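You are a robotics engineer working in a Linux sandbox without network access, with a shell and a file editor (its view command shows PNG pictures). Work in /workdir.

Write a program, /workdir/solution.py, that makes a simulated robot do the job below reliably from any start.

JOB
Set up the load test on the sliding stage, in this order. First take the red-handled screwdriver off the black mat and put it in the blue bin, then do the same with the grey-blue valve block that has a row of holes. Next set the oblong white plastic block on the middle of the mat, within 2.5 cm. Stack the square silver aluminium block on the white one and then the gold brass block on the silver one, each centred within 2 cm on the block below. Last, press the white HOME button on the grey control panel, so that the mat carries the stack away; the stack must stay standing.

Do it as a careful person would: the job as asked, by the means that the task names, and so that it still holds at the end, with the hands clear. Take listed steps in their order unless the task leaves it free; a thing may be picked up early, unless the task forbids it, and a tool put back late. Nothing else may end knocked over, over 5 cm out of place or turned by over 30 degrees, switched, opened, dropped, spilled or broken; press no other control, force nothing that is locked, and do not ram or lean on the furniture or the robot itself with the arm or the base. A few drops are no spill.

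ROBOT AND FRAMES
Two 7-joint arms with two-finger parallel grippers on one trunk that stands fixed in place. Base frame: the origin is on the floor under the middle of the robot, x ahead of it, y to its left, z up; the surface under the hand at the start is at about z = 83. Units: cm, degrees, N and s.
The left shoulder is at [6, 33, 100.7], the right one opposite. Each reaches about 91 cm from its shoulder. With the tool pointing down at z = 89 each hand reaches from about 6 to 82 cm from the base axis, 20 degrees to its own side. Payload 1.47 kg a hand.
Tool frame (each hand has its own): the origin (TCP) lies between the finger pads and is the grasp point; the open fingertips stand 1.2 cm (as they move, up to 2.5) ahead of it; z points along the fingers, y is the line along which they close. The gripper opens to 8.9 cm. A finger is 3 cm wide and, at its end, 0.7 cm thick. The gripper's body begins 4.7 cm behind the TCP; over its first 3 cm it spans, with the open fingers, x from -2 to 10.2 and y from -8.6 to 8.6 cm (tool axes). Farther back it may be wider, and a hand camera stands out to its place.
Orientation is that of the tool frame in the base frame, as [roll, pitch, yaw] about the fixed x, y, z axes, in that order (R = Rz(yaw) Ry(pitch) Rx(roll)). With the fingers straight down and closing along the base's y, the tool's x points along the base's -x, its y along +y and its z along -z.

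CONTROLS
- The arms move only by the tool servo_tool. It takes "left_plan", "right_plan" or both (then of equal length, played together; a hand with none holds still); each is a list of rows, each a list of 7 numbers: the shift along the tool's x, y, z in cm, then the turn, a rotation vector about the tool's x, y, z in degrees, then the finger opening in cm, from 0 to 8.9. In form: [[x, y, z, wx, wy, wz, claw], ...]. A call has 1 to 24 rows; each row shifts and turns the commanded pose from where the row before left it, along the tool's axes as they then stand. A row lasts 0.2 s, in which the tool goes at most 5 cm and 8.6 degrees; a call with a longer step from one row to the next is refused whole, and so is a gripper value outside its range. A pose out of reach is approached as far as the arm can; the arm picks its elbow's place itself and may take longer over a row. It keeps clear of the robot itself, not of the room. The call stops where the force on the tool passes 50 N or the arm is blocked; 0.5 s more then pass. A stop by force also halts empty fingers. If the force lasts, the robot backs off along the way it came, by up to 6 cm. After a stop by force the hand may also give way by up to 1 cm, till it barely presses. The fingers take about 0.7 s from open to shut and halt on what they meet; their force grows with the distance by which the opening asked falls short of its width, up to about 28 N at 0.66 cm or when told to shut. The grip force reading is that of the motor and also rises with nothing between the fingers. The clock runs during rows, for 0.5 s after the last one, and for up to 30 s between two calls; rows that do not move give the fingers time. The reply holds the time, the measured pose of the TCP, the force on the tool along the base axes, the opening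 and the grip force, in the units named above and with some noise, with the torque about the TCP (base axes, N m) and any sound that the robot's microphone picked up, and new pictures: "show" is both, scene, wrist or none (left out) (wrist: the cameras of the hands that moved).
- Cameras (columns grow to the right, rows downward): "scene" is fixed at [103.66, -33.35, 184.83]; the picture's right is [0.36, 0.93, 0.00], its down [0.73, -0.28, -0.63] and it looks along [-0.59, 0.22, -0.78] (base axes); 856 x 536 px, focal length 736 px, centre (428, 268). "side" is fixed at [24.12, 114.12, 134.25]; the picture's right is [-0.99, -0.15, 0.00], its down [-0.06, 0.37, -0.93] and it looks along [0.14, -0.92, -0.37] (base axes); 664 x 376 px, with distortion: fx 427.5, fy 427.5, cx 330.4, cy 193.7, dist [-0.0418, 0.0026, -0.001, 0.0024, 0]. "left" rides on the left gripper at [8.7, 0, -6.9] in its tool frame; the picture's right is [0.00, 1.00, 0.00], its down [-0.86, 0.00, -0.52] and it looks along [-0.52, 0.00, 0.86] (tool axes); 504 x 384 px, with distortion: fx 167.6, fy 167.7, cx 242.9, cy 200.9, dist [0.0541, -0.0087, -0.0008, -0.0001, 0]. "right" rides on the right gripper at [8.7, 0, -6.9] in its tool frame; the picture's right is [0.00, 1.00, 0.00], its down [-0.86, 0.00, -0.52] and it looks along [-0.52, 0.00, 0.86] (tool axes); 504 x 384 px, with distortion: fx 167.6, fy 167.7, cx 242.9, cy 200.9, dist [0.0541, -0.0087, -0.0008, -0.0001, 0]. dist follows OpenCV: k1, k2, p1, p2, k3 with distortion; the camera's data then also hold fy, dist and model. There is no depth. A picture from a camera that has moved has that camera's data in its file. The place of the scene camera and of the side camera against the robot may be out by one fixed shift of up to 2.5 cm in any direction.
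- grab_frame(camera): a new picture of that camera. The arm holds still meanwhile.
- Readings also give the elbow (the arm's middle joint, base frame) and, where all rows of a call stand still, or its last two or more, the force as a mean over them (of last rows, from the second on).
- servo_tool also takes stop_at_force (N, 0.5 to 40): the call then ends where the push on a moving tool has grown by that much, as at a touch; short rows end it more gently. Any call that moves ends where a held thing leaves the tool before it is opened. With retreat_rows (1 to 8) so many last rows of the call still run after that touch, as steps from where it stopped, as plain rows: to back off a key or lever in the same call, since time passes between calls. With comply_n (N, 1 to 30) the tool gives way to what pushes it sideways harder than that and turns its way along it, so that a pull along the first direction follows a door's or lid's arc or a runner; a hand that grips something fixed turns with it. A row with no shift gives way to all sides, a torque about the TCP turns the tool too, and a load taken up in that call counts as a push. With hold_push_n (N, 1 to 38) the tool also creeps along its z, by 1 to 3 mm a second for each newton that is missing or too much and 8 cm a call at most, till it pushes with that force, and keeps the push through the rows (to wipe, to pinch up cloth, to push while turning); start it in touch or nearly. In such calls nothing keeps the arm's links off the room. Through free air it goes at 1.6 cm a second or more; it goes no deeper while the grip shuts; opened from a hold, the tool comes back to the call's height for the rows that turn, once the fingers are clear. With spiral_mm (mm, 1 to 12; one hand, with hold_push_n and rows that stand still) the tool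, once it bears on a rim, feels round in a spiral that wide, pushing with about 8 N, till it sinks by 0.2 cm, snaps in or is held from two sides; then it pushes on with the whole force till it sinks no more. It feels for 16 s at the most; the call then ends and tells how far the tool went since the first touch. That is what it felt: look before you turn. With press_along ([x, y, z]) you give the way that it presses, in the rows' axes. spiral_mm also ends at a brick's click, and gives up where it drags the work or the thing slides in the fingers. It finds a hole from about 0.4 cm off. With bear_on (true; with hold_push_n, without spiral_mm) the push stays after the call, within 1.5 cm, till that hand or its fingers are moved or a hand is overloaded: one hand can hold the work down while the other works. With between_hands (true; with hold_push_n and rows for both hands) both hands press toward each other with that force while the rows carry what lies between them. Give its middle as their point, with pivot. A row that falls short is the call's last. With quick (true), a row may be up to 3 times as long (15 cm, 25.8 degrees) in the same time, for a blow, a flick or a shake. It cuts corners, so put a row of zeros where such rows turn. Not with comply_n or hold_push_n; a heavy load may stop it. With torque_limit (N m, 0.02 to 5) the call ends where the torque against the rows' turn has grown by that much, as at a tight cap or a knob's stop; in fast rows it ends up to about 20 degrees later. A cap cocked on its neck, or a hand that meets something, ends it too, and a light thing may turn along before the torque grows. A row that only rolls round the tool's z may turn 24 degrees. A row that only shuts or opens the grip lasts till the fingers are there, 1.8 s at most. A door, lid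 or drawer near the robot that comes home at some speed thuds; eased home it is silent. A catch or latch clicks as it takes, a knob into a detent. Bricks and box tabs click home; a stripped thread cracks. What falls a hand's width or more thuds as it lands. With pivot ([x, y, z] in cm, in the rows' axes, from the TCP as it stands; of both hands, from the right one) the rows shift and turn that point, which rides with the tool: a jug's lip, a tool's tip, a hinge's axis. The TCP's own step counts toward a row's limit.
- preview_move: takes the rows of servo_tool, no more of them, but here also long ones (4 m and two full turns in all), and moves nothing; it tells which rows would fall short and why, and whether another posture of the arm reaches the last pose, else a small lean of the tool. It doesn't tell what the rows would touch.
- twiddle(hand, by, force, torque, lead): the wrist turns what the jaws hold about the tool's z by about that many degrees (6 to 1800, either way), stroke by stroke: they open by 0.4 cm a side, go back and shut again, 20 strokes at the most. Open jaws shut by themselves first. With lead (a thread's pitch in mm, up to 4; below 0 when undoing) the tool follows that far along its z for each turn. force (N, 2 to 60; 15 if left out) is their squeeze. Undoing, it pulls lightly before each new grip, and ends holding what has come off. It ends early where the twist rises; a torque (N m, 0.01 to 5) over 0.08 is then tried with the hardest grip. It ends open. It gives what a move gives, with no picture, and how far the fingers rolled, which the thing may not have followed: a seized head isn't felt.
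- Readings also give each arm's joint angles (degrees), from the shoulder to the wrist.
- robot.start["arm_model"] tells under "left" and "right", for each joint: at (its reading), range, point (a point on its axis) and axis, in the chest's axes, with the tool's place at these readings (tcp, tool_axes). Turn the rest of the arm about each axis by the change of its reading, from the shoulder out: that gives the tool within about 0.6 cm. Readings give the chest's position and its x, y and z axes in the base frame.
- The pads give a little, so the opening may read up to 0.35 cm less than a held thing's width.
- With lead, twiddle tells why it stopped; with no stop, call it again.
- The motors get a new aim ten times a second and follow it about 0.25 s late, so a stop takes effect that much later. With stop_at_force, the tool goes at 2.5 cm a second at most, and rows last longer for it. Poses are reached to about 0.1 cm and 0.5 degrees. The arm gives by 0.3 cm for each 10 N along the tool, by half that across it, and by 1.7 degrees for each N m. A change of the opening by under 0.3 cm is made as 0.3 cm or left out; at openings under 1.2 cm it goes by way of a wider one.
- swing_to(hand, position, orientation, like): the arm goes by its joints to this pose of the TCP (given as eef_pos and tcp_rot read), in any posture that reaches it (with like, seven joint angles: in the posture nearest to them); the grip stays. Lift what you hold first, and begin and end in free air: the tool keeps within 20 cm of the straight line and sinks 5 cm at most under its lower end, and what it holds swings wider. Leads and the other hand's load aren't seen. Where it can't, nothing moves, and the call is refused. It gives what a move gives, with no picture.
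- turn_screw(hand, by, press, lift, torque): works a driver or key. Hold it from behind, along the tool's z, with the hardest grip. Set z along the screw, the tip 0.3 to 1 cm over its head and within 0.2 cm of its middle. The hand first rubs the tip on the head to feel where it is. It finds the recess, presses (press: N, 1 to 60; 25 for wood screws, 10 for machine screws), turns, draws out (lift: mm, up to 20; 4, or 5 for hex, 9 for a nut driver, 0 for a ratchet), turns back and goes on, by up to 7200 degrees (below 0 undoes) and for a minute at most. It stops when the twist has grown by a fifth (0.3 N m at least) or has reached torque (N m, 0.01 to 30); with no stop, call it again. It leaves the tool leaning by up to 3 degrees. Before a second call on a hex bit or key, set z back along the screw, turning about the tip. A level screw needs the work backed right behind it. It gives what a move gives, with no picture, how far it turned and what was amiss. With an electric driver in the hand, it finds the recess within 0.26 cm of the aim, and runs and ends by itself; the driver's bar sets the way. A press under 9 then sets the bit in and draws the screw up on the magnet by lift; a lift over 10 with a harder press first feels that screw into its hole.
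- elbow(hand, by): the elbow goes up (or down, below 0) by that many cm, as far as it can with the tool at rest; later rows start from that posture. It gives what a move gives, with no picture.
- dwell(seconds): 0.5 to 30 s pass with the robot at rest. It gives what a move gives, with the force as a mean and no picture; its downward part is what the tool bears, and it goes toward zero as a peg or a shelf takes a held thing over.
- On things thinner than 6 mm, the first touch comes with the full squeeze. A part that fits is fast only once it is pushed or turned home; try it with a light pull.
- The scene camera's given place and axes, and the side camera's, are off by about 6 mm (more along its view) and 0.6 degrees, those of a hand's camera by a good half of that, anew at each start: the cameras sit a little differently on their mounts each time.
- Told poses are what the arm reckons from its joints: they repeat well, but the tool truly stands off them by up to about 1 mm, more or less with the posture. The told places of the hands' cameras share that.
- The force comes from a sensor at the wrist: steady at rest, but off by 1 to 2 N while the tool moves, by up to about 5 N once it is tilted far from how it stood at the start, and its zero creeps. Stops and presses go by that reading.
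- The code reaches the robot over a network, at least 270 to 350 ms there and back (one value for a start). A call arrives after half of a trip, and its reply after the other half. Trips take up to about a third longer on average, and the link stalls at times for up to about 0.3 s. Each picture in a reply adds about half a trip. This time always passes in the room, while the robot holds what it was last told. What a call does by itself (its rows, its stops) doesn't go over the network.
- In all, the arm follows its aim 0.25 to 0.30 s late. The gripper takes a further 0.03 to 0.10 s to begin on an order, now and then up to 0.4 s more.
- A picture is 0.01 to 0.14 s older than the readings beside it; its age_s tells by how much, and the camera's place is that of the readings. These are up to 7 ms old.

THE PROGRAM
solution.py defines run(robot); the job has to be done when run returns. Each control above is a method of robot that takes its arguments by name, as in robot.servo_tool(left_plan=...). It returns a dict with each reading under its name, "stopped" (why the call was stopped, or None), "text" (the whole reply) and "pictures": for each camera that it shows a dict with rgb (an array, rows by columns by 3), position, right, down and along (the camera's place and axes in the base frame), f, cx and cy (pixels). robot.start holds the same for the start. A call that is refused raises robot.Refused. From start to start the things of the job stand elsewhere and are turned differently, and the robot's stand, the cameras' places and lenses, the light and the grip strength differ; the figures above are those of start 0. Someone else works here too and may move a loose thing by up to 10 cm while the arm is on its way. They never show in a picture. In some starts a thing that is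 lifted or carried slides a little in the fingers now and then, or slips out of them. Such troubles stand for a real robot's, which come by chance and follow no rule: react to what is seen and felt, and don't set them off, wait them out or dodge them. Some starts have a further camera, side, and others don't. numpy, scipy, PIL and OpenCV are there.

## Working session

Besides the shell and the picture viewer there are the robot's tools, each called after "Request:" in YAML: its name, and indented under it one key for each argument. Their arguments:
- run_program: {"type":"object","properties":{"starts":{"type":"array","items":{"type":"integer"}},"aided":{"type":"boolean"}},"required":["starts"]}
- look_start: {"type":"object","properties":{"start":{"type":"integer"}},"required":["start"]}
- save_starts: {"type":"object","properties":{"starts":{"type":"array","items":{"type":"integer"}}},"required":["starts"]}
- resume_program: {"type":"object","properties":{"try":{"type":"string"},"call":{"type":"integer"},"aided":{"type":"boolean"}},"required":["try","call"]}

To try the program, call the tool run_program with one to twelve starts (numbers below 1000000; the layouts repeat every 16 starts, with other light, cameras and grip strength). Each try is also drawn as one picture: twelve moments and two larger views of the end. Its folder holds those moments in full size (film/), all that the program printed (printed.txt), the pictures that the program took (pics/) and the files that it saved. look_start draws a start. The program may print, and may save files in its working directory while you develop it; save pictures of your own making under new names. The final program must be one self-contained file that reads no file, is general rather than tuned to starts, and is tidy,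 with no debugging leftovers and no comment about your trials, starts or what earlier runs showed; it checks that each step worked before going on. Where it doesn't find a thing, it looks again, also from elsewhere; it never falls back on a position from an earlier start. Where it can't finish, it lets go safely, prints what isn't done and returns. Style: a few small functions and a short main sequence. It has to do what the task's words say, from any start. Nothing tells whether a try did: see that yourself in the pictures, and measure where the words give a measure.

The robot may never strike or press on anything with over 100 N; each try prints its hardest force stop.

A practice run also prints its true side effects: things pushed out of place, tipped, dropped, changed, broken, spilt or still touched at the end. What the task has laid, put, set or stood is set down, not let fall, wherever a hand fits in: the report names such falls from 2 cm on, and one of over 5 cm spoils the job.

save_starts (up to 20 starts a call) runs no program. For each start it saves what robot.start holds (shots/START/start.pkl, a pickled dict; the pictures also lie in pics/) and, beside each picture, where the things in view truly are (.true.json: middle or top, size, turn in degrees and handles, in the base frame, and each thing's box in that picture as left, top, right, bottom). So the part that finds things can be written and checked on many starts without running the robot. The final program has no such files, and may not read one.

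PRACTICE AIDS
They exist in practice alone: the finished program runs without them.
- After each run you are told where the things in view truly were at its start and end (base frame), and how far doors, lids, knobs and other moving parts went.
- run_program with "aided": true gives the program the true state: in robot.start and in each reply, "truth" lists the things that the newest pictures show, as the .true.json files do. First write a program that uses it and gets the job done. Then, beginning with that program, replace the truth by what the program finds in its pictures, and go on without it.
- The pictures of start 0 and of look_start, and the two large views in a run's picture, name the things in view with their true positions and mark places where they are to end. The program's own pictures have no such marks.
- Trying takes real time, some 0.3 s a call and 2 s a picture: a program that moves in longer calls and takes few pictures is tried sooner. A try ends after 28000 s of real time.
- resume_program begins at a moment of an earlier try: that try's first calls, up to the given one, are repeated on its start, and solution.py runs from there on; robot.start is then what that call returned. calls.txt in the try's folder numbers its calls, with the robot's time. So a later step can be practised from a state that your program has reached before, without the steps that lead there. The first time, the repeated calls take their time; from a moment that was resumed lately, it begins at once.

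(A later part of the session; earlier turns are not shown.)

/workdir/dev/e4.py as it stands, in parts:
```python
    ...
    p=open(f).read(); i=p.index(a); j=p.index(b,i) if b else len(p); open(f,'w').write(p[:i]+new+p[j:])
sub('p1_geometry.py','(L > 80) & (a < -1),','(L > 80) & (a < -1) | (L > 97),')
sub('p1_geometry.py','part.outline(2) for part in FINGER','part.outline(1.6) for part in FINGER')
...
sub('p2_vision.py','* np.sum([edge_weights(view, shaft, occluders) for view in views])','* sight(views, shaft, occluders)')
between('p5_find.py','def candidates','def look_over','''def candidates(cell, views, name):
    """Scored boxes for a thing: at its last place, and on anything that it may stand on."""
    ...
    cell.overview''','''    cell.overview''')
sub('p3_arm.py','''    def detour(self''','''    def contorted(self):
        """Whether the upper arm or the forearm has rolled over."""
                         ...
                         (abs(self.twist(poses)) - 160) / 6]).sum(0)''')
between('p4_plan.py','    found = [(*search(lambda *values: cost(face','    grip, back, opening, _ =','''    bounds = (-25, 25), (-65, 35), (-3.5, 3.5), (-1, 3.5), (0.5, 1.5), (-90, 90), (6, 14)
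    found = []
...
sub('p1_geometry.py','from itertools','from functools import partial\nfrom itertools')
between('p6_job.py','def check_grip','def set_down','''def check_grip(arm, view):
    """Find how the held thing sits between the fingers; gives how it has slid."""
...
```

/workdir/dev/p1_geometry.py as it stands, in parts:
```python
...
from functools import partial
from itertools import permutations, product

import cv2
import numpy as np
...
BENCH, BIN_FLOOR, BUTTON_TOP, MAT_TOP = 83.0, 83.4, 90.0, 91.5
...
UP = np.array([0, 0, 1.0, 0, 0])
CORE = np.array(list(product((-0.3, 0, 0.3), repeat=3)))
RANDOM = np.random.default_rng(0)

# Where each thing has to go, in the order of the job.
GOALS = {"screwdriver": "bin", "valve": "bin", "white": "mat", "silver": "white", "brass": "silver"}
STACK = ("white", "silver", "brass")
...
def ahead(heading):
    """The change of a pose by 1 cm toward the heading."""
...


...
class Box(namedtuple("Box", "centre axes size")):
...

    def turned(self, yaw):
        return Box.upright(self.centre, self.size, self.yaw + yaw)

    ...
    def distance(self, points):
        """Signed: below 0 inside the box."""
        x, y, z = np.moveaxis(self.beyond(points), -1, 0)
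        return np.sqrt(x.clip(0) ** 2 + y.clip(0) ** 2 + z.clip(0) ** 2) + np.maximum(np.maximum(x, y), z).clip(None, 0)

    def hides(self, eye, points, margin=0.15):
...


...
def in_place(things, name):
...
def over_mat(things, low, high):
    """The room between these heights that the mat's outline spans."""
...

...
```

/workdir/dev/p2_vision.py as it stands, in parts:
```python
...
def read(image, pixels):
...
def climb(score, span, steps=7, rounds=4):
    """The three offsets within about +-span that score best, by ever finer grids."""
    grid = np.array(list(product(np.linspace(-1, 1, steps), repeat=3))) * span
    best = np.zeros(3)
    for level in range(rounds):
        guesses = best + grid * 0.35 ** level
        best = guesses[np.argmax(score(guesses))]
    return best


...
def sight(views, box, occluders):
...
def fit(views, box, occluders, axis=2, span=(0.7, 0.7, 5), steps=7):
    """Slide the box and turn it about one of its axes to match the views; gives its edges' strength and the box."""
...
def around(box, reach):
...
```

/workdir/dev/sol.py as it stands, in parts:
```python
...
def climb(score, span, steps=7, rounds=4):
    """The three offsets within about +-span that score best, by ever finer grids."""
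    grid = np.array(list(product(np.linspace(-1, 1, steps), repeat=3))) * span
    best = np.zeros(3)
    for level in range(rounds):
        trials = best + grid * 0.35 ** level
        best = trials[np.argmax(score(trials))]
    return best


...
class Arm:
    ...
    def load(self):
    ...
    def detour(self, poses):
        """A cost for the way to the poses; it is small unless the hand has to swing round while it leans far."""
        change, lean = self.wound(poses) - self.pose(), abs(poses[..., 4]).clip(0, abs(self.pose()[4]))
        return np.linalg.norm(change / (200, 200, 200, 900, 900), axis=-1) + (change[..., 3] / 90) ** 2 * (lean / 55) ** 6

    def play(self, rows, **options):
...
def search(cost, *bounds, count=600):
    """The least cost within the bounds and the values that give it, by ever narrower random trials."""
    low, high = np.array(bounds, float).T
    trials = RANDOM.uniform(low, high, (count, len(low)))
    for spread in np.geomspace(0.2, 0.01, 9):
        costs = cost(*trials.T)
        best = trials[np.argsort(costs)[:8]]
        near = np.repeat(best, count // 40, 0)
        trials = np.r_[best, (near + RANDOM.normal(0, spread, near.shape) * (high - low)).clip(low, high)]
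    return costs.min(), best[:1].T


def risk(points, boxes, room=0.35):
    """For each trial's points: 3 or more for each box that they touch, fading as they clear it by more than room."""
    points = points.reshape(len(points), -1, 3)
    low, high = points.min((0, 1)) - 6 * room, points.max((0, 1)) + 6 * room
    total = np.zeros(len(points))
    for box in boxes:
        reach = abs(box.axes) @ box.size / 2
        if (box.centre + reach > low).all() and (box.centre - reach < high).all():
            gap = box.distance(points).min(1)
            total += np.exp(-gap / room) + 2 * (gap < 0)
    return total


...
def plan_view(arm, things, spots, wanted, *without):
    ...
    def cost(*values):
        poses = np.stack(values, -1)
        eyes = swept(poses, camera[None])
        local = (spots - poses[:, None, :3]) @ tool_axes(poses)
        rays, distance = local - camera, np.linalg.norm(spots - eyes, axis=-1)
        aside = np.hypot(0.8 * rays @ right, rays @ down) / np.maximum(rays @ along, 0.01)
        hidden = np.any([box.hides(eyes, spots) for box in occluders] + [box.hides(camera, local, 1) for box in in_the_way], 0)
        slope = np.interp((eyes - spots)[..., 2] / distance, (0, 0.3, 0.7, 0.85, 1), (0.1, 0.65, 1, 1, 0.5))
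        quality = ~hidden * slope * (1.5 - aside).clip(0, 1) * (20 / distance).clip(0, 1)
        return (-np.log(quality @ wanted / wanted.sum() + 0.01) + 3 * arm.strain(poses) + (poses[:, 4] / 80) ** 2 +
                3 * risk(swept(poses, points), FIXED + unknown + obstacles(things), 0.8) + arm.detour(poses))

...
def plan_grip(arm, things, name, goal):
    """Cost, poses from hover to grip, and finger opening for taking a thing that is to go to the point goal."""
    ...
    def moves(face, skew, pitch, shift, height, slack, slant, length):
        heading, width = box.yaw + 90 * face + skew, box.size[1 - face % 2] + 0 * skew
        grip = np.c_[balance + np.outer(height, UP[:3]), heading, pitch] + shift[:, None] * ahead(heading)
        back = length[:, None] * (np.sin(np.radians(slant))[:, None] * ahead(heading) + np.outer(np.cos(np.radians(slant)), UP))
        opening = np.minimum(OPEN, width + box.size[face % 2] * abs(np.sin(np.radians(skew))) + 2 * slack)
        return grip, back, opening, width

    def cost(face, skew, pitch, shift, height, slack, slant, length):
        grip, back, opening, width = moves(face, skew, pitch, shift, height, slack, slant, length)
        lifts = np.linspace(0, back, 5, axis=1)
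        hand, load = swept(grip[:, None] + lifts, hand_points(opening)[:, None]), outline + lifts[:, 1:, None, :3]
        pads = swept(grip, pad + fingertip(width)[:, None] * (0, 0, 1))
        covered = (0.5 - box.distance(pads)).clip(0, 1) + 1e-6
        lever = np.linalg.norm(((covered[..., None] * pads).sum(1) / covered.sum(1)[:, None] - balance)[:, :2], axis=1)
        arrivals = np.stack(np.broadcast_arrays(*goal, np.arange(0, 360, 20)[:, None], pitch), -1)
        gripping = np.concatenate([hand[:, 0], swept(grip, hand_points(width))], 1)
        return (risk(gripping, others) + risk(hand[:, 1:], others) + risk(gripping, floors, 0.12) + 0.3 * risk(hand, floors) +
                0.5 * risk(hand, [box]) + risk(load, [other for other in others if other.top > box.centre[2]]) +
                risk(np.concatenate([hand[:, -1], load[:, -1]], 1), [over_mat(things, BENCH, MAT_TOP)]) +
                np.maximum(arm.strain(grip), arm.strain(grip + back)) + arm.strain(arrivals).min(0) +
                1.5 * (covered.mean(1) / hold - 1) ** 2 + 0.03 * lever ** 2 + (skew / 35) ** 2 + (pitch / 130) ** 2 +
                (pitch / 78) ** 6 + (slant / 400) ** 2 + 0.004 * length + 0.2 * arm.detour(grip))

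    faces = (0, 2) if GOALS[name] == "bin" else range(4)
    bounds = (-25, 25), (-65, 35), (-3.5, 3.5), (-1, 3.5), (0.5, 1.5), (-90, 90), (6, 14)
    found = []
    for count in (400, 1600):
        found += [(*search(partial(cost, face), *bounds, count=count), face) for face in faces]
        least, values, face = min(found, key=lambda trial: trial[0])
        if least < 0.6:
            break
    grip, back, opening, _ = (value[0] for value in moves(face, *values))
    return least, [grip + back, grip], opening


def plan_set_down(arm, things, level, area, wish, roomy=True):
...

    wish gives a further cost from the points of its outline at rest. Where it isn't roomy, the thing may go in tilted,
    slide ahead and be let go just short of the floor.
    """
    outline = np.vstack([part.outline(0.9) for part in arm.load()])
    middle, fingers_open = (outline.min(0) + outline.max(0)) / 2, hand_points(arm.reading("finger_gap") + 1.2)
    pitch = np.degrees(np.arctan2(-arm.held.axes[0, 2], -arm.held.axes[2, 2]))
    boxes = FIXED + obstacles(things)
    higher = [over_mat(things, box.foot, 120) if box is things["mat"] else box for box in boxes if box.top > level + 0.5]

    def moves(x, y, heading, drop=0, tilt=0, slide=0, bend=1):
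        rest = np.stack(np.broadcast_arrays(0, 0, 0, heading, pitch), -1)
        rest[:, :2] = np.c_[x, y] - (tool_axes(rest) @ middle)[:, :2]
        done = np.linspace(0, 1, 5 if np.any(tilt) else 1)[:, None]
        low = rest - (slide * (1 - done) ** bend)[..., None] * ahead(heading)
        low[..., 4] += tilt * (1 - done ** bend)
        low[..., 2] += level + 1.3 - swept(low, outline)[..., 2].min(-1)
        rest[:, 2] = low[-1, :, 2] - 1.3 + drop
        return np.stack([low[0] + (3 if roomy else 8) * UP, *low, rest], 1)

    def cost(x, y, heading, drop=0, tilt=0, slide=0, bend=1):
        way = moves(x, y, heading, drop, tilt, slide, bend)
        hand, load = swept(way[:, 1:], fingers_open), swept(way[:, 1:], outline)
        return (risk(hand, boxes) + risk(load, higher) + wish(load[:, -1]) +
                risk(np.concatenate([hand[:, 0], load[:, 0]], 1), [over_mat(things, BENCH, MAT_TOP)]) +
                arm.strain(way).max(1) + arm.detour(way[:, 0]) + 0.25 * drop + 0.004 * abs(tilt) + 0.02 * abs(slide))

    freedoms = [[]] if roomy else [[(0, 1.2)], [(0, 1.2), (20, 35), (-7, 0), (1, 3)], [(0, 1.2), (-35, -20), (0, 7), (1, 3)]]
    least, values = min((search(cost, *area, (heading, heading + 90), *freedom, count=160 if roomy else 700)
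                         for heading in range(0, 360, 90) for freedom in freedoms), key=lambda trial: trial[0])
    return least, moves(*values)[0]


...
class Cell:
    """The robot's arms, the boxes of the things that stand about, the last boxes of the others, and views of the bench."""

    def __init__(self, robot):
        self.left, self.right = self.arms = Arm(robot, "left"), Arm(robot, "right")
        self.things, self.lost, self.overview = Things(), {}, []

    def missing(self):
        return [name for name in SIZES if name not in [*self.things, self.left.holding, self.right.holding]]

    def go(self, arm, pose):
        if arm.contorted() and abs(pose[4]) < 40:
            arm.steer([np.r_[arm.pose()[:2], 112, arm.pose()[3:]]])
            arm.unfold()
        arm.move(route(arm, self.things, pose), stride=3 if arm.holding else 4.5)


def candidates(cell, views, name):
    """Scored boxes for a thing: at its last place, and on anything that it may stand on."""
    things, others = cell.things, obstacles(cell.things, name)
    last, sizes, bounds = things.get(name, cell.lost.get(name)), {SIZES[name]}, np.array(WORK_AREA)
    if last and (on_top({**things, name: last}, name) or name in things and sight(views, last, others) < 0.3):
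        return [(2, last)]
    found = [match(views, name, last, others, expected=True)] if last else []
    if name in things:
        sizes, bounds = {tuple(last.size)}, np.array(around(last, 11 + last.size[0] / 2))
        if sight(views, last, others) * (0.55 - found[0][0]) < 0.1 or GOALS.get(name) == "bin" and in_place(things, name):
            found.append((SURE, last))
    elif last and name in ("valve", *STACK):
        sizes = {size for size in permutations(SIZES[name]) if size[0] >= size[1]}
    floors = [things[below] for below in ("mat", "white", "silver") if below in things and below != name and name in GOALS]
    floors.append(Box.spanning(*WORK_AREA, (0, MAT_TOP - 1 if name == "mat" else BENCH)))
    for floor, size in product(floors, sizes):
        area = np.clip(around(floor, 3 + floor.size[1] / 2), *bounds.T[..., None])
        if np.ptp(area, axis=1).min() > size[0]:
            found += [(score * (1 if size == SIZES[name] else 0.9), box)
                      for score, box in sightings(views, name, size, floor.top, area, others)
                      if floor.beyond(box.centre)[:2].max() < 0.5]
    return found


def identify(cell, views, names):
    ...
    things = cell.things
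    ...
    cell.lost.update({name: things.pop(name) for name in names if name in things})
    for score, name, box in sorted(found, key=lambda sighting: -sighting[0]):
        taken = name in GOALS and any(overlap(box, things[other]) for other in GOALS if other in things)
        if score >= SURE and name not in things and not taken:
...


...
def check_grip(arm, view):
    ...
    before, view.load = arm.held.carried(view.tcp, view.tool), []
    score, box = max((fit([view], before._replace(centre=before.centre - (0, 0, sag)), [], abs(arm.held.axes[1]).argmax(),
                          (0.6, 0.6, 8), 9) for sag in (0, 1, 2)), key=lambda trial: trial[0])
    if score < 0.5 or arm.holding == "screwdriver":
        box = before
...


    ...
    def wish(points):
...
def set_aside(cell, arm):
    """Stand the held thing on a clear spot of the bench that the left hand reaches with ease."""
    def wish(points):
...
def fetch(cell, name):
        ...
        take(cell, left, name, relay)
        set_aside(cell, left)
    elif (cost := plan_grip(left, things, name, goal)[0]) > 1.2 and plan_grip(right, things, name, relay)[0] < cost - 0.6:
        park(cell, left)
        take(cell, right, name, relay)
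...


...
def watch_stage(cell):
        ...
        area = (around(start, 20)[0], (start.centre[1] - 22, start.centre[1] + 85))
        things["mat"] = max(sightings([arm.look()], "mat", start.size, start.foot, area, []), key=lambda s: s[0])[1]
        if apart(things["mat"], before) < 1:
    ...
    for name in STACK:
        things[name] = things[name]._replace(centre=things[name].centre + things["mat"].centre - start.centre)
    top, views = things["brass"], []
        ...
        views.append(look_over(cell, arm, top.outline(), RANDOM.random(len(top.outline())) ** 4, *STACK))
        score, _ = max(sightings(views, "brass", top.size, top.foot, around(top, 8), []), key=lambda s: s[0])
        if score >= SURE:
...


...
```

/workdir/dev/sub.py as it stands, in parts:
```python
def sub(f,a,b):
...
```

```bash
cd /workdir/dev; python - <<'E'
from sub import sub
sub('p1_geometry.py','''from itertools import permutations, product
''','''from itertools import permutations, product
from operator import itemgetter
''')
sub('p1_geometry.py','''RANDOM = np.random.default_rng(0)
''','''RANDOM = np.random.default_rng(0)
FIRST = itemgetter(0)
''')
sub('p1_geometry.py','''        return np.sqrt(x.clip(0) ** 2 + y.clip(0) ** 2 + z.clip(0) ** 2) + np.maximum(np.maximum(x, y), z).clip(None, 0)
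''','''        outside = np.sqrt(x.clip(0) ** 2 + y.clip(0) ** 2 + z.clip(0) ** 2)
        return outside + np.maximum(np.maximum(x, y), z).clip(None, 0)
''')
f='p3_arm.py'
sub(f,'''        return np.linalg.norm(change / (200, 200, 200, 900, 900), axis=-1) + (change[..., 3] / 90) ** 2 * (lean / 55) ** 6
''','''        swing = (change[..., 3] / 90) ** 2 * (lean / 55) ** 6
        return np.linalg.norm(change / (200, 200, 200, 900, 900), axis=-1) + swing
''')
f='p4_plan.py'
sub(f,'by ever narrower random trials','by ever narrower random guesses')
p=open(f).read()
p=p.replace('''    trials = RANDOM''','''    guesses = RANDOM''').replace('cost(*trials.T)','cost(*guesses.T)').replace('best = trials[','best = guesses[').replace('        trials = np.r_[best','        guesses = np.r_[best')
open(f,'w').write(p)
sub(f,'''"""For each trial's points: 3 or more for each box that they touch, fading as they clear it by more than room."""''',
      '''"""For each set of points: 3 or more for each box that they touch, fading as they clear it by more than room."""''')
sub(f,'''        hidden = np.any([box.hides(eyes, spots) for box in occluders] + [box.hides(camera, local, 1) for box in in_the_way], 0)
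''','''        hidden = np.any([box.hides(eyes, spots) for box in occluders] +
                        [box.hides(camera, local, 1) for box in in_the_way], 0)
''')
sub(f,'''        back = length[:, None] * (np.sin(np.radians(slant))[:, None] * ahead(heading) + np.outer(np.cos(np.radians(slant)), UP))
''','''        forward, up = length * np.sin(np.radians(slant)), length * np.cos(np.radians(slant))
        back = forward[:, None] * ahead(heading) + up[:, None] * UP
''')
sub(f,'''        lever = np.linalg.norm(((covered[..., None] * pads).sum(1) / covered.sum(1)[:, None] - balance)[:, :2], axis=1)
''','''        lever = np.linalg.norm(((covered[..., None] * pads).sum(1) / covered.sum(1)[:, None] - balance)[:, :2], axis=1)
''')
sub(f,'''        return (risk(gripping, others) + risk(hand[:, 1:], others) + risk(gripping, floors, 0.12) + 0.3 * risk(hand, floors) +
                0.5 * risk(hand, [box]) + risk(load, [other for other in others if other.top > box.centre[2]]) +
                risk(np.concatenate([hand[:, -1], load[:, -1]], 1), [over_mat(things, BENCH, MAT_TOP)]) +
                np.maximum(arm.strain(grip), arm.strain(grip + back)) + arm.strain(arrivals).min(0) +
                1.5 * (covered.mean(1) / hold - 1) ** 2 + 0.03 * lever ** 2 + (skew / 35) ** 2 + (pitch / 130) ** 2 +
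                (pitch / 78) ** 6 + (slant / 400) ** 2 + 0.004 * length + 0.2 * arm.detour(grip))
''','''        danger = (risk(gripping, others) + risk(gripping, floors, 0.12) + risk(hand[:, 1:], others) +
                  0.3 * risk(hand, floors) + 0.5 * risk(hand, [box]) +
                  risk(load, [other for other in others if other.top > box.centre[2]]) +
                  risk(np.concatenate([hand[:, -1], load[:, -1]], 1), [over_mat(things, BENCH, MAT_TOP)]))
        strain = np.maximum(arm.strain(grip), arm.strain(grip + back)) + arm.strain(arrivals).min(0)
        weakness = 1.5 * (covered.mean(1) / hold - 1) ** 2 + 0.03 * lever ** 2 + (skew / 35) ** 2
        effort = (pitch / 130) ** 2 + (pitch / 78) ** 6 + (slant / 400) ** 2 + 0.004 * length + 0.2 * arm.detour(grip)
        return danger + strain + weakness + effort
''')
sub(f,'min(found, key=lambda trial: trial[0])','min(found, key=FIRST)')
sub(f,'''    higher = [over_mat(things, box.foot, 120) if box is things["mat"] else box for box in boxes if box.top > level + 0.5]
''','''    higher = [over_mat(things, box.foot, 120) if box is things["mat"] else box
              for box in boxes if box.top > level + 0.5]
''')
sub(f,'''        return (risk(hand, boxes) + risk(load, higher) + wish(load[:, -1]) +
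                risk(np.concatenate([hand[:, 0], load[:, 0]], 1), [over_mat(things, BENCH, MAT_TOP)]) +
                arm.strain(way).max(1) + arm.detour(way[:, 0]) + 0.25 * drop + 0.004 * abs(tilt) + 0.02 * abs(slide))
''','''        danger = (risk(hand, boxes) + risk(load, higher) +
                  risk(np.concatenate([hand[:, 0], load[:, 0]], 1), [over_mat(things, BENCH, MAT_TOP)]))
        effort = arm.detour(way[:, 0]) + 0.25 * drop + 0.004 * abs(tilt) + 0.02 * abs(slide)
        return danger + wish(load[:, -1]) + arm.strain(way).max(1) + effort
''')
sub(f,'''    freedoms = [[]] if roomy else [[(0, 1.2)], [(0, 1.2), (20, 35), (-7, 0), (1, 3)], [(0, 1.2), (-35, -20), (0, 7), (1, 3)]]
    least, values = min((search(cost, *area, (heading, heading + 90), *freedom, count=160 if roomy else 700)
                         for heading in range(0, 360, 90) for freedom in freedoms), key=lambda trial: trial[0])
''','''    tight = [[(0, 1.2)], [(0, 1.2), (20, 35), (-7, 0), (1, 3)], [(0, 1.2), (-35, -20), (0, 7), (1, 3)]]
    freedoms, count = ([[]], 160) if roomy else (tight, 700)
    least, values = min((search(cost, *area, (heading, heading + 90), *freedom, count=count)
                         for heading, freedom in product(range(0, 360, 90), freedoms)), key=FIRST)
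''')
f='p5_find.py'
sub(f,'''    """The robot's arms, the boxes of the things that stand about, the last boxes of the others, and views of the bench."""''',
'''    """The arms, the boxes of the things that stand about, the last boxes of the others, and views of the bench."""''')
sub(f,'''        if sight(views, last, others) * (0.55 - found[0][0]) < 0.1 or GOALS.get(name) == "bin" and in_place(things, name):
''','''        stowed = GOALS.get(name) == "bin" and in_place(things, name)
        if stowed or sight(views, last, others) * (0.55 - found[0][0]) < 0.1:
''')
sub(f,'''    floors = [things[below] for below in ("mat", "white", "silver") if below in things and below != name and name in GOALS]
''','''    floors = [things[below] for below in ("mat", *STACK[:2]) if below in things and below != name and name in GOALS]
''')
sub(f,'sorted(found, key=lambda sighting: -sighting[0])','sorted(found, key=FIRST, reverse=True)')
f='p6_job.py'
sub(f,'''    score, box = max((fit([view], before._replace(centre=before.centre - (0, 0, sag)), [], abs(arm.held.axes[1]).argmax(),
                          (0.6, 0.6, 8), 9) for sag in (0, 1, 2)), key=lambda trial: trial[0])
''','''    pinched = abs(arm.held.axes[1]).argmax()
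    score, box = max((fit([view], before.shifted((0, 0, -sag)), [], pinched, (0.6, 0.6, 8), 9) for sag in (0, 1, 2)),
                     key=FIRST)
''')
sub('p1_geometry.py','''    def turned(self, yaw):''','''    def shifted(self, by):
        return self._replace(centre=self.centre + by)

    def turned(self, yaw):''')
sub(f,'''        set_aside(cell, left)
    elif (cost := plan_grip(left, things, name, goal)[0]) > 1.2 and plan_grip(right, things, name, relay)[0] < cost - 0.6:
''','''        return set_aside(cell, left)
    cost = plan_grip(left, things, name, goal)[0]
    if cost > 1.2 and plan_grip(right, things, name, relay)[0] < cost - 0.6:
''')
sub(f,'area, []), key=lambda s: s[0])[1]','area, []), key=FIRST)[1]')
sub(f,'around(top, 8), []), key=lambda s: s[0])','around(top, 8), []), key=FIRST)')
sub(f,'''things[name]._replace(centre=things[name].centre + things["mat"].centre - start.centre)''','''things[name].shifted(things["mat"].centre - start.centre)''')
E
./mk.sh; for f in p[0-9]_*.py; do awk -v f=$f 'length>120{print f":"FNR": "$0}' $f; done; grep -n -i trial p[0-9]*.py; wc -l sol.py
python - <<'E'
import importlib.util,numpy as np,sys
sys.path.insert(0,'/workdir/dev')
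import sol
src=''.join(open(f'/workdir/dev/bak017/{n}').read() for n in ['p1_geometry.py','p2_vision.py'])
g={}; exec(src,g)
for n in ('FACE_PAIRS','EDGES','SIDES'): print(n,np.allclose(g[n],getattr(sol,n)))
E
python t2.py 2 | cut -c1-170
```

```text
1065 sol.py
FACE_PAIRS True
EDGES True
SIDES True
294
2 screwdriver 0.47 grip [ 0.02 -1.31  1.8 ] [93.82 -0.21] skew 4.0 back [-0.37  5.48  4.25] open 6.1 1.9
     put 1.17 [-3.91 -1.99 -1.  ] 28.0 low [0.  0.  0.1 0.  0. ] drop 1.2 19.2
2 valve 0.09 grip [0.   0.08 1.79] [89.22  1.19] skew -1.0 back [-0.02 -1.17  7.7 ] open 5.6 1.7
     put 0.61 [ 4.59 -1.37 -0.59] 32.0 low [0.   0.   0.59 0.   0.  ] drop 0.71 18.0
2 white 0.11 grip [-0.2  -0.04  0.8 ] [370.73  -2.82] skew -0.0 back [-0.38 -0.07  8.71] open 8.9 4.3
2 silver 0.41 grip [-1.15 -0.23  1.3 ] [-168.63  -28.51] skew -11.0 back [-4.97 -1.    4.23] open 8.5 4.9
2 brass 0.52 grip [-0.3  -0.83  1.5 ] [70.13 35.  ] skew 9.0 back [-1.82 -5.03  3.46] open 7.3 3.9
```

Request:
run_program:
  starts: [496,497,498,499,500,502,506,507,509,510,511,515]
  aided: true

```text
start 496: the program ran to its end; ended at 610 s after 144 calls; force stops 0; side effects: none; picture: runs/018_start496/film.png
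truly, at the start (base frame, cm): screwdriver middle [66.5, 11.2, 92.6], turned -90.0 degrees; parts bin middle [29.0, 50.9, 86.7], turned 14.0 degrees; valve block middle [56.5, 13.2, 93.5], turned -90.0 degrees; nylon test block middle [52.6, -1.0, 85.0], turned -61.0 degrees; black mat top [64.5, 21.2, 91.5], turned -90.0 degrees; aluminium test block middle [34.9, 15.1, 85.0], turned 56.0 degrees; brass test block middle [40.0, 0.1, 84.7], turned 115.0 degrees; home button middle [27.0, -42.0, 89.6], slid to -0.0 (shut 0.0, open 0.4); teach button middle [32.0, -33.0, 89.6], slid to -0.0 (shut 0.0, open 0.4); 8 mm hex key middle [55.5, -11.0, 83.8], turned -88.0 degrees; jog left button middle [27.0, -33.0, 89.6], slid to -0.0 (shut 0.0, open 0.4); 7 mm hex key middle [56.0, -11.9, 83.8], turned -88.0 degrees; 4 mm hex key middle [58.9, -11.4, 84.8], turned -88.0 degrees; hex key holder middle [58.4, -14.6, 84.2], turned -88.0 degrees; 3.5 mm hex key middle [59.2, -12.2, 84.8], turned -88.0 degrees; 6 mm hex key middle [56.7, -13.1, 83.8], turned -88.0 degrees
truly, at the end (base frame, cm): screwdriver middle [29.5, 50.3, 84.5], turned -108.0 degrees; parts bin middle [29.3, 50.9, 86.7], turned 14.0 degrees; valve block middle [27.0, 54.7, 85.4], turned -107.0 degrees; nylon test block middle [64.9, 68.6, 93.5], turned -90.0 degrees; black mat top [64.5, 69.2, 91.5], turned -90.0 degrees; aluminium test block middle [64.9, 68.2, 97.5], turned 90.0 degrees; brass test block middle [65.2, 68.3, 101.2], turned 179.0 degrees; home button middle [27.0, -42.0, 89.6], slid to -0.0 (shut 0.0, open 0.4); emergency stop middle [28.0, -53.0, 91.1], slid to 0.0 (shut 0.0, open 0.8); speed selector middle [32.2, -47.2, 90.1], turned to 0.0 degrees (shut 0.0, open 60.0);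 cycle button middle [27.0, -46.5, 89.6], slid to -0.0 (shut 0.0, open 0.4); reset button middle [32.0, -42.0, 89.6], slid to -0.0 (shut 0.0, open 0.4); stage power switch middle [37.2, -53.0, 90.1], turned to 60.0 degrees (shut 0.0, open 60.0); recall button middle [32.0, -37.5, 89.6], slid to -0.0 (shut 0.0, open 0.4); jog right button middle [27.0, -37.5, 89.6], slid to -0.0 (shut 0.0, open 0.4); teach button middle [32.0, -33.0, 89.6], slid to -0.0 (shut 0.0, open 0.4)
truly, parts that move: home button slides from 0 (shut) to 4 (open) mm: -0 at the start, -0 to 3.2 on the way, -0 at the end; teach button slides from 0 (shut) to 4 (open) mm: -0 at the start, -0 to -0 on the way, -0 at the end; jog left button slides from 0 (shut) to 4 (open) mm: -0 at the start, -0 to -0 on the way, -0 at the end; recall button slides from 0 (shut) to 4 (open) mm: -0 at the start, -0 to -0 on the way, -0 at the end; reset button slides from 0 (shut) to 4 (open) mm: -0 at the start, -0 to -0 on the way, -0 at the end; jog right button slides from 0 (shut) to 4 (open) mm: -0 at the start, -0 to -0 on the way, -0 at the end; speed selector turns from 0 (shut) to 60 (open) degrees: 0 at the start, 0 to 0 on the way, 0 at the end; cycle button slides from 0 (shut) to 4 (open) mm: -0 at the start, -0 to -0 on the way, -0 at the end

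start 497: the program ran to its end; ended at 558 s after 153 calls; force stops 0; side effects: none; picture: runs/018_start497/film.png
truly, at the start (base frame, cm): screwdriver middle [71.5, 16.2, 92.6], turned -90.0 degrees; parts bin middle [37.4, 50.5, 86.7], turned 105.0 degrees; valve block middle [61.5, 18.2, 93.5], turned -90.0 degrees; nylon test block middle [49.9, 7.3, 85.0], turned 169.0 degrees; black mat top [69.5, 26.2, 91.5], turned -90.0 degrees; aluminium test block middle [29.3, 4.0, 85.0], turned -89.0 degrees; brass test block middle [33.1, 15.5, 84.7], turned -35.0 degrees; home button middle [32.0, -37.0, 89.6], slid to -0.0 (shut 0.0, open 0.4); teach button middle [37.0, -28.0, 89.6], slid to -0.0 (shut 0.0, open 0.4); jog left button middle [32.0, -28.0, 89.6], slid to -0.0 (shut 0.0, open 0.4); recall button middle [37.0, -32.5, 89.6], slid to -0.0 (shut 0.0, open 0.4); jog right button middle [32.0, -32.5, 89.6], slid to -0.0 (shut 0.0, open 0.4); reset button middle [37.0, -37.0, 89.6], slid to -0.0 (shut 0.0, open 0.4); 8 mm hex key middle [60.5, -6.0, 83.8], turned -88.0 degrees
truly, at the end (base frame, cm): screwdriver middle [37.7, 49.9, 84.4], turned -14.0 degrees; parts bin middle [37.4, 50.8, 86.7], turned 105.0 degrees; valve block middle [40.5, 51.0, 86.1], turned -97.0 degrees; nylon test block middle [69.7, 74.5, 93.5], turned -180.0 degrees; black mat top [69.5, 74.2, 91.5], turned -90.0 degrees; aluminium test block middle [69.8, 74.5, 97.5], turned 180.0 degrees; brass test block middle [69.7, 74.7, 101.2], turned 101.0 degrees; home button middle [32.0, -37.0, 89.6], slid to -0.0 (shut 0.0, open 0.4); emergency stop middle [33.0, -48.0, 91.1], slid to 0.0 (shut 0.0, open 0.8); cycle button middle [32.0, -41.5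, 89.6], slid to -0.0 (shut 0.0, open 0.4); speed selector middle [37.2, -42.2, 90.1], turned to 0.0 degrees (shut 0.0, open 60.0); stage power switch middle [42.2, -48.0, 90.1], turned to 60.0 degrees (shut 0.0, open 60.0); reset button middle [37.0, -37.0, 89.6], slid to -0.0 (shut 0.0, open 0.4); jog right button middle [32.0, -32.5, 89.6], slid to -0.0 (shut 0.0, open 0.4); recall button middle [37.0, -32.5, 89.6], slid to -0.0 (shut 0.0, open 0.4); stage control panel plug middle [41.7, -69.0, 93.0], turned -90.0 degrees
truly, parts that move: home button slides from 0 (shut) to 4 (open) mm: -0 at the start, -0 to 3.4 on the way, -0 at the end; teach button slides from 0 (shut) to 4 (open) mm: -0 at the start, -0 to -0 on the way, -0 at the end; jog left button slides from 0 (shut) to 4 (open) mm: -0 at the start, -0 to -0 on the way, -0 at the end; recall button slides from 0 (shut) to 4 (open) mm: -0 at the start, -0 to -0 on the way, -0 at the end; jog right button slides from 0 (shut) to 4 (open) mm: -0 at the start, -0 to -0 on the way, -0 at the end; reset button slides from 0 (shut) to 4 (open) mm: -0 at the start, -0 to -0 on the way, -0 at the end; speed selector turns from 0 (shut) to 60 (open) degrees: 0 at the start, 0 to 0 on the way, 0 at the end; cycle button slides from 0 (shut) to 4 (open) mm: -0 at the start, -0 to -0 on the way, -0 at the end
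Looking again: the fingers did not close on the white
Looking again: the silver slipped out of the fingers

start 498: the program ran to its end; ended at 3208 s after 779 calls; force stops 0; side effects: none; picture: runs/018_start498/film.png
truly, at the start (base frame, cm): screwdriver middle [71.5, 16.2, 92.6], turned -90.0 degrees; parts bin middle [49.5, 52.3, 86.7], turned 121.0 degrees; valve block middle [61.5, 18.2, 93.5], turned -90.0 degrees; nylon test block middle [46.8, 5.0, 85.0], turned 101.0 degrees; black mat top [69.5, 26.2, 91.5], turned -90.0 degrees; aluminium test block middle [53.4, 24.5, 85.0], turned -158.0 degrees; brass test block middle [60.8, 7.8, 84.7], turned 61.0 degrees; home button middle [32.0, -37.0, 89.6], slid to -0.0 (shut 0.0, open 0.4); teach button middle [37.0, -28.0, 89.6], slid to -0.0 (shut 0.0, open 0.4); jog left button middle [32.0, -28.0, 89.6], slid to -0.0 (shut 0.0, open 0.4); recall button middle [37.0, -32.5, 89.6], slid to -0.0 (shut 0.0, open 0.4); jog right button middle [32.0, -32.5, 89.6], slid to -0.0 (shut 0.0, open 0.4); reset button middle [37.0, -37.0, 89.6], slid to -0.0 (shut 0.0, open 0.4); speed selector middle [37.2, -42.2, 90.1], turned to 0.0 degrees (shut 0.0, open 60.0); cycle button middle [32.0, -41.5, 89.6], slid to -0.0 (shut 0.0, open 0.4); 8 mm hex key middle [60.5, -6.0, 83.8], turned -88.0 degrees
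truly, at the end (base frame, cm): screwdriver middle [36.0, 5.3, 84.1], turned -155.0 degrees; parts bin middle [50.3, 53.1, 86.7], turned 129.0 degrees; valve block middle [48.3, 51.5, 85.4], turned -72.0 degrees; nylon test block middle [32.2, -8.6, 85.0], turned -92.0 degrees; black mat top [69.5, 26.2, 91.5], turned -90.0 degrees; aluminium test block middle [53.4, 24.5, 85.0], turned -158.0 degrees; brass test block middle [60.8, 7.8, 84.7], turned 61.0 degrees; home button middle [32.0, -37.0, 89.6], slid to -0.0 (shut 0.0, open 0.4); emergency stop middle [33.0, -48.0, 91.1], slid to 0.0 (shut 0.0, open 0.8); cycle button middle [32.0, -41.5, 89.6], slid to -0.0 (shut 0.0, open 0.4); speed selector middle [37.2, -42.2, 90.1], turned to 0.0 degrees (shut 0.0, open 60.0); stage power switch middle [42.2, -48.0, 90.1], turned to 60.0 degrees (shut 0.0, open 60.0); reset button middle [37.0, -37.0, 89.6], slid to -0.0 (shut 0.0, open 0.4); jog right button middle [32.0, -32.5, 89.6], slid to -0.0 (shut 0.0, open 0.4); recall button middle [37.0, -32.5, 89.6], slid to -0.0 (shut 0.0, open 0.4); stage control panel plug middle [41.8, -69.0, 93.0], turned -90.0 degrees
truly, parts that move: home button slides from 0 (shut) to 4 (open) mm: -0 at the start, -0 to -0 on the way, -0 at the end; teach button slides from 0 (shut) to 4 (open) mm: -0 at the start, -0 to -0 on the way, -0 at the end; jog left button slides from 0 (shut) to 4 (open) mm: -0 at the start, -0 to -0 on the way, -0 at the end; recall button slides from 0 (shut) to 4 (open) mm: -0 at the start, -0 to -0 on the way, -0 at the end; jog right button slides from 0 (shut) to 4 (open) mm: -0 at the start, -0 to -0 on the way, -0 at the end; reset button slides from 0 (shut) to 4 (open) mm: -0 at the start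, -0 to -0 on the way, -0 at the end; speed selector turns from 0 (shut) to 60 (open) degrees: 0 at the start, 0 to 0 on the way, 0 at the end; cycle button slides from 0 (shut) to 4 (open) mm: -0 at the start, -0 to -0 on the way, -0 at the end
Looking again: the white did not come to rest where it should
Looking again: the white did not come to rest where it should
Looking again: the fingers did not close on the screwdriver
Looking again: the screwdriver was not seen
Looking again: the screwdriver did not come to rest where it should
Looking again: the screwdriver did not come to rest where it should
Looking again: the screwdriver did not come to rest where it should
Looking again: the screwdriver did not come to rest where it should
Looking again: the screwdriver did not come to rest where it should
Looking again: the screwdriver did not come to rest where it should
Looking again: the screwdriver did not come to rest where it should
Looking again: the screwdriver did not come to rest where it should
Looking again: the screwdriver did not come to rest where it should
Looking again: the screwdriver did not come to rest where it should
Looking again: the screwdriver did not come to rest where it should
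Looking again: the screwdriver did not come to rest where it should
Looking again: the screwdriver did not come to rest where it should
Looking again: the screwdriver did not come to rest where it should
Looking again: the screwdriver did not come to rest where it should
Looking again: the screwdriver did not come to rest where it should
Looking again: the screwdriver did not come to rest where it should
Looking again: the screwdriver did not come to rest where it should
Looking again: the screwdriver did not come to rest where it should
Looking again: the screwdriver did not come to rest where it should
Looking again: the screwdriver did not come to rest where it should
Looking again: the screwdriver did not come to rest where it should
Looking again: the screwdriver did not come to rest where it should
Looking again: the screwdriver did not come to rest where it should
Looking again: the screwdriver did not come to rest where it should
Looking again: the screwdriver did not come to rest where it should
Not done (too many setbacks): the screwdriver is not in its place, the white is not in its place, the silver is not in its place, the brass is not in its place, the stack has not been sent away standing

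start 499: the program ran to its end; ended at 553 s after 142 calls; force stops 0; side effects: none; picture: runs/018_start499/film.png
truly, at the start (base frame, cm): screwdriver middle [66.5, 16.2, 92.6], turned -90.0 degrees; parts bin middle [33.7, 50.4, 86.7], turned 63.0 degrees; valve block middle [56.5, 18.2, 93.5], turned -90.0 degrees; nylon test block middle [42.7, -12.0, 85.0], turned 46.0 degrees; black mat top [64.5, 26.2, 91.5], turned -90.0 degrees; aluminium test block middle [55.6, 27.5, 85.0], turned -86.0 degrees; brass test block middle [34.0, -7.7, 84.7], turned 35.0 degrees; home button middle [27.0, -37.0, 89.6], slid to -0.0 (shut 0.0, open 0.4); teach button middle [32.0, -28.0, 89.6], slid to -0.0 (shut 0.0, open 0.4); jog left button middle [27.0, -28.0, 89.6], slid to -0.0 (shut 0.0, open 0.4); recall button middle [32.0, -32.5, 89.6], slid to -0.0 (shut 0.0, open 0.4); jog right button middle [27.0, -32.5, 89.6], slid to -0.0 (shut 0.0, open 0.4); reset button middle [32.0, -37.0, 89.6], slid to -0.0 (shut 0.0, open 0.4); 8 mm hex key middle [55.5, -6.0, 83.8], turned -88.0 degrees; hex key holder middle [58.4, -9.6, 84.2], turned -88.0 degrees; 7 mm hex key middle [56.0, -6.9, 83.8], turned -88.0 degrees
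truly, at the end (base frame, cm): screwdriver middle [34.4, 50.1, 84.5], turned -56.0 degrees; parts bin middle [33.8, 50.5, 86.7], turned 63.0 degrees; valve block middle [29.5, 50.8, 85.4], turned -56.0 degrees; nylon test block middle [64.9, 74.3, 93.5], turned 90.0 degrees; black mat top [64.5, 74.2, 91.5], turned -90.0 degrees; aluminium test block middle [64.9, 74.1, 97.5], turned -90.0 degrees; brass test block middle [65.2, 74.1, 101.2], turned 0.0 degrees; home button middle [27.0, -37.0, 89.6], slid to -0.0 (shut 0.0, open 0.4); emergency stop middle [28.0, -48.0, 91.1], slid to 0.0 (shut 0.0, open 0.8); speed selector middle [32.2, -42.2, 90.1], turned to 0.0 degrees (shut 0.0, open 60.0); stage power switch middle [37.2, -48.0, 90.1], turned to 60.0 degrees (shut 0.0, open 60.0); cycle button middle [27.0, -41.5, 89.6], slid to -0.0 (shut 0.0, open 0.4); reset button middle [32.0, -37.0, 89.6], slid to -0.0 (shut 0.0, open 0.4); recall button middle [32.0, -32.5, 89.6], slid to -0.0 (shut 0.0, open 0.4); jog right button middle [27.0, -32.5, 89.6], slid to -0.0 (shut 0.0, open 0.4); stage control panel plug middle [36.7, -69.0, 93.0], turned -90.0 degrees
truly, parts that move: home button slides from 0 (shut) to 4 (open) mm: -0 at the start, -0 to 3.3 on the way, -0 at the end; teach button slides from 0 (shut) to 4 (open) mm: -0 at the start, -0 to -0 on the way, -0 at the end; jog left button slides from 0 (shut) to 4 (open) mm: -0 at the start, -0 to -0 on the way, -0 at the end; recall button slides from 0 (shut) to 4 (open) mm: -0 at the start, -0 to -0 on the way, -0 at the end; jog right button slides from 0 (shut) to 4 (open) mm: -0 at the start, -0 to -0 on the way, -0 at the end; reset button slides from 0 (shut) to 4 (open) mm: -0 at the start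, -0 to -0 on the way, -0 at the end; speed selector turns from 0 (shut) to 60 (open) degrees: 0 at the start, 0 to 0 on the way, 0 at the end; stage power switch turns from 0 (shut) to 60 (open) degrees: 60 at the start, 60 to 60 on the way, 60 at the end

start 500: the program ran to its end; ended at 428 s after 121 calls; force stops 0; side effects: none; picture: runs/018_start500/film.png
truly, at the start (base frame, cm): screwdriver middle [66.5, 16.2, 92.6], turned -90.0 degrees; parts bin middle [43.4, 49.7, 86.7], turned -20.0 degrees; valve block middle [56.5, 18.2, 93.5], turned -90.0 degrees; nylon test block middle [22.9, -12.4, 85.0], turned -87.0 degrees; black mat top [64.5, 26.2, 91.5], turned -90.0 degrees; aluminium test block middle [31.5, -2.1, 85.0], turned -23.0 degrees; brass test block middle [29.3, 7.6, 84.7], turned -68.0 degrees; home button middle [27.0, -37.0, 89.6], slid to -0.0 (shut 0.0, open 0.4); teach button middle [32.0, -28.0, 89.6], slid to -0.0 (shut 0.0, open 0.4); jog left button middle [27.0, -28.0, 89.6], slid to -0.0 (shut 0.0, open 0.4); recall button middle [32.0, -32.5, 89.6], slid to -0.0 (shut 0.0, open 0.4); jog right button middle [27.0, -32.5, 89.6], slid to -0.0 (shut 0.0, open 0.4); reset button middle [32.0, -37.0, 89.6], slid to -0.0 (shut 0.0, open 0.4); speed selector middle [32.2, -42.2, 90.1], turned to 0.0 degrees (shut 0.0, open 60.0); 8 mm hex key middle [55.5, -6.0, 83.8], turned -88.0 degrees; hex key holder middle [58.4, -9.6, 84.2], turned -88.0 degrees
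truly, at the end (base frame, cm): screwdriver middle [43.6, 49.0, 84.5], turned -81.0 degrees; parts bin middle [43.3, 49.7, 86.7], turned -20.0 degrees; valve block middle [41.5, 46.1, 85.4], turned -69.0 degrees; nylon test block middle [64.8, 74.4, 93.5], turned -90.0 degrees; black mat top [64.5, 74.2, 91.5], turned -90.0 degrees; aluminium test block middle [64.9, 74.2, 97.5], turned -90.0 degrees; brass test block middle [64.9, 73.9, 101.2], turned -90.0 degrees; home button middle [27.0, -37.0, 89.6], slid to -0.0 (shut 0.0, open 0.4); emergency stop middle [28.0, -48.0, 91.1], slid to 0.0 (shut 0.0, open 0.8); speed selector middle [32.2, -42.2, 90.1], turned to 0.0 degrees (shut 0.0, open 60.0); stage power switch middle [37.2, -48.0, 90.1], turned to 60.0 degrees (shut 0.0, open 60.0); cycle button middle [27.0, -41.5, 89.6], slid to -0.0 (shut 0.0, open 0.4); reset button middle [32.0, -37.0, 89.6], slid to -0.0 (shut 0.0, open 0.4); recall button middle [32.0, -32.5, 89.6], slid to -0.0 (shut 0.0, open 0.4); jog right button middle [27.0, -32.5, 89.6], slid to -0.0 (shut 0.0, open 0.4); stage control panel plug middle [36.8, -69.0, 93.0], turned -90.0 degrees
truly, parts that move: home button slides from 0 (shut) to 4 (open) mm: -0 at the start, -0 to 3.2 on the way, -0 at the end; teach button slides from 0 (shut) to 4 (open) mm: -0 at the start, -0 to -0 on the way, -0 at the end; jog left button slides from 0 (shut) to 4 (open) mm: -0 at the start, -0 to -0 on the way, -0 at the end; recall button slides from 0 (shut) to 4 (open) mm: -0 at the start, -0 to -0 on the way, -0 at the end; jog right button slides from 0 (shut) to 4 (open) mm: -0 at the start, -0 to -0 on the way, -0 at the end; reset button slides from 0 (shut) to 4 (open) mm: -0 at the start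, -0 to -0 on the way, -0 at the end; speed selector turns from 0 (shut) to 60 (open) degrees: 0 at the start, 0 to 0 on the way, 0 at the end; cycle button slides from 0 (shut) to 4 (open) mm: -0 at the start, -0 to -0 on the way, -0 at the end

start 502: the program ran to its end; ended at 512 s after 138 calls; force stops 0; side effects: none; picture: runs/018_start502/film.png
truly, at the start (base frame, cm): screwdriver middle [66.5, 16.2, 92.6], turned -90.0 degrees; parts bin middle [41.0, 46.5, 86.7], turned 9.0 degrees; valve block middle [56.5, 18.2, 93.5], turned -90.0 degrees; nylon test block middle [27.9, -5.4, 85.0], turned 59.0 degrees; black mat top [64.5, 26.2, 91.5], turned -90.0 degrees; aluminium test block middle [31.2, 7.4, 85.0], turned -59.0 degrees; brass test block middle [43.8, -4.0, 84.7], turned 156.0 degrees; home button middle [27.0, -37.0, 89.6], slid to -0.0 (shut 0.0, open 0.4); teach button middle [32.0, -28.0, 89.6], slid to -0.0 (shut 0.0, open 0.4); jog left button middle [27.0, -28.0, 89.6], slid to -0.0 (shut 0.0, open 0.4); recall button middle [32.0, -32.5, 89.6], slid to -0.0 (shut 0.0, open 0.4); jog right button middle [27.0, -32.5, 89.6], slid to -0.0 (shut 0.0, open 0.4); reset button middle [32.0, -37.0, 89.6], slid to -0.0 (shut 0.0, open 0.4); 8 mm hex key middle [55.5, -6.0, 83.8], turned -88.0 degrees; hex key holder middle [58.4, -9.6, 84.2], turned -88.0 degrees; 7 mm hex key middle [56.0, -6.9, 83.8], turned -88.0 degrees
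truly, at the end (base frame, cm): screwdriver middle [40.8, 46.0, 84.5], turned -110.0 degrees; parts bin middle [41.2, 46.5, 86.7], turned 8.0 degrees; valve block middle [43.5, 42.1, 85.4], turned -135.0 degrees; nylon test block middle [64.8, 74.1, 93.5], turned 90.0 degrees; black mat top [64.5, 74.2, 91.5], turned -90.0 degrees; aluminium test block middle [65.0, 74.3, 97.5], turned 0.0 degrees; brass test block middle [65.2, 74.7, 101.2], turned -180.0 degrees; home button middle [27.0, -37.0, 89.6], slid to -0.0 (shut 0.0, open 0.4); emergency stop middle [28.0, -48.0, 91.1], slid to 0.0 (shut 0.0, open 0.8); speed selector middle [32.2, -42.2, 90.1], turned to 0.0 degrees (shut 0.0, open 60.0); stage power switch middle [37.2, -48.0, 90.1], turned to 60.0 degrees (shut 0.0, open 60.0); cycle button middle [27.0, -41.5, 89.6], slid to -0.0 (shut 0.0, open 0.4); reset button middle [32.0, -37.0, 89.6], slid to -0.0 (shut 0.0, open 0.4); recall button middle [32.0, -32.5, 89.6], slid to -0.0 (shut 0.0, open 0.4); jog right button middle [27.0, -32.5, 89.6], slid to -0.0 (shut 0.0, open 0.4); stage control panel plug middle [36.7, -69.0, 93.0], turned -90.0 degrees
truly, parts that move: home button slides from 0 (shut) to 4 (open) mm: -0 at the start, -0 to 3.2 on the way, -0 at the end; teach button slides from 0 (shut) to 4 (open) mm: -0 at the start, -0 to -0 on the way, -0 at the end; jog left button slides from 0 (shut) to 4 (open) mm: -0 at the start, -0 to -0 on the way, -0 at the end; recall button slides from 0 (shut) to 4 (open) mm: -0 at the start, -0 to -0 on the way, -0 at the end; jog right button slides from 0 (shut) to 4 (open) mm: -0 at the start, -0 to -0 on the way, -0 at the end; reset button slides from 0 (shut) to 4 (open) mm: -0 at the start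, -0 to -0 on the way, -0 at the end; speed selector turns from 0 (shut) to 60 (open) degrees: 0 at the start, 0 to 0 on the way, 0 at the end; cycle button slides from 0 (shut) to 4 (open) mm: -0 at the start, -0 to -0 on the way, -0 at the end
Looking again: the screwdriver slipped out of the fingers

start 506: the program ran to its end; ended at 574 s after 158 calls; force stops 0; side effects: none; picture: runs/018_start506/film.png
truly, at the start (base frame, cm): screwdriver middle [71.5, 11.2, 92.6], turned -90.0 degrees; parts bin middle [35.4, 33.8, 86.7], turned -152.0 degrees; valve block middle [61.5, 13.2, 93.5], turned -90.0 degrees; nylon test block middle [31.9, 2.5, 85.0], turned -161.0 degrees; black mat top [69.5, 21.2, 91.5], turned -90.0 degrees; aluminium test block middle [31.7, 13.1, 85.0], turned -73.0 degrees; brass test block middle [54.5, 0.5, 84.7], turned -67.0 degrees; home button middle [32.0, -42.0, 89.6], slid to -0.0 (shut 0.0, open 0.4); teach button middle [37.0, -33.0, 89.6], slid to -0.0 (shut 0.0, open 0.4); jog left button middle [32.0, -33.0, 89.6], slid to -0.0 (shut 0.0, open 0.4); recall button middle [37.0, -37.5, 89.6], slid to -0.0 (shut 0.0, open 0.4); jog right button middle [32.0, -37.5, 89.6], slid to -0.0 (shut 0.0, open 0.4); 8 mm hex key middle [60.5, -11.0, 83.8], turned -88.0 degrees
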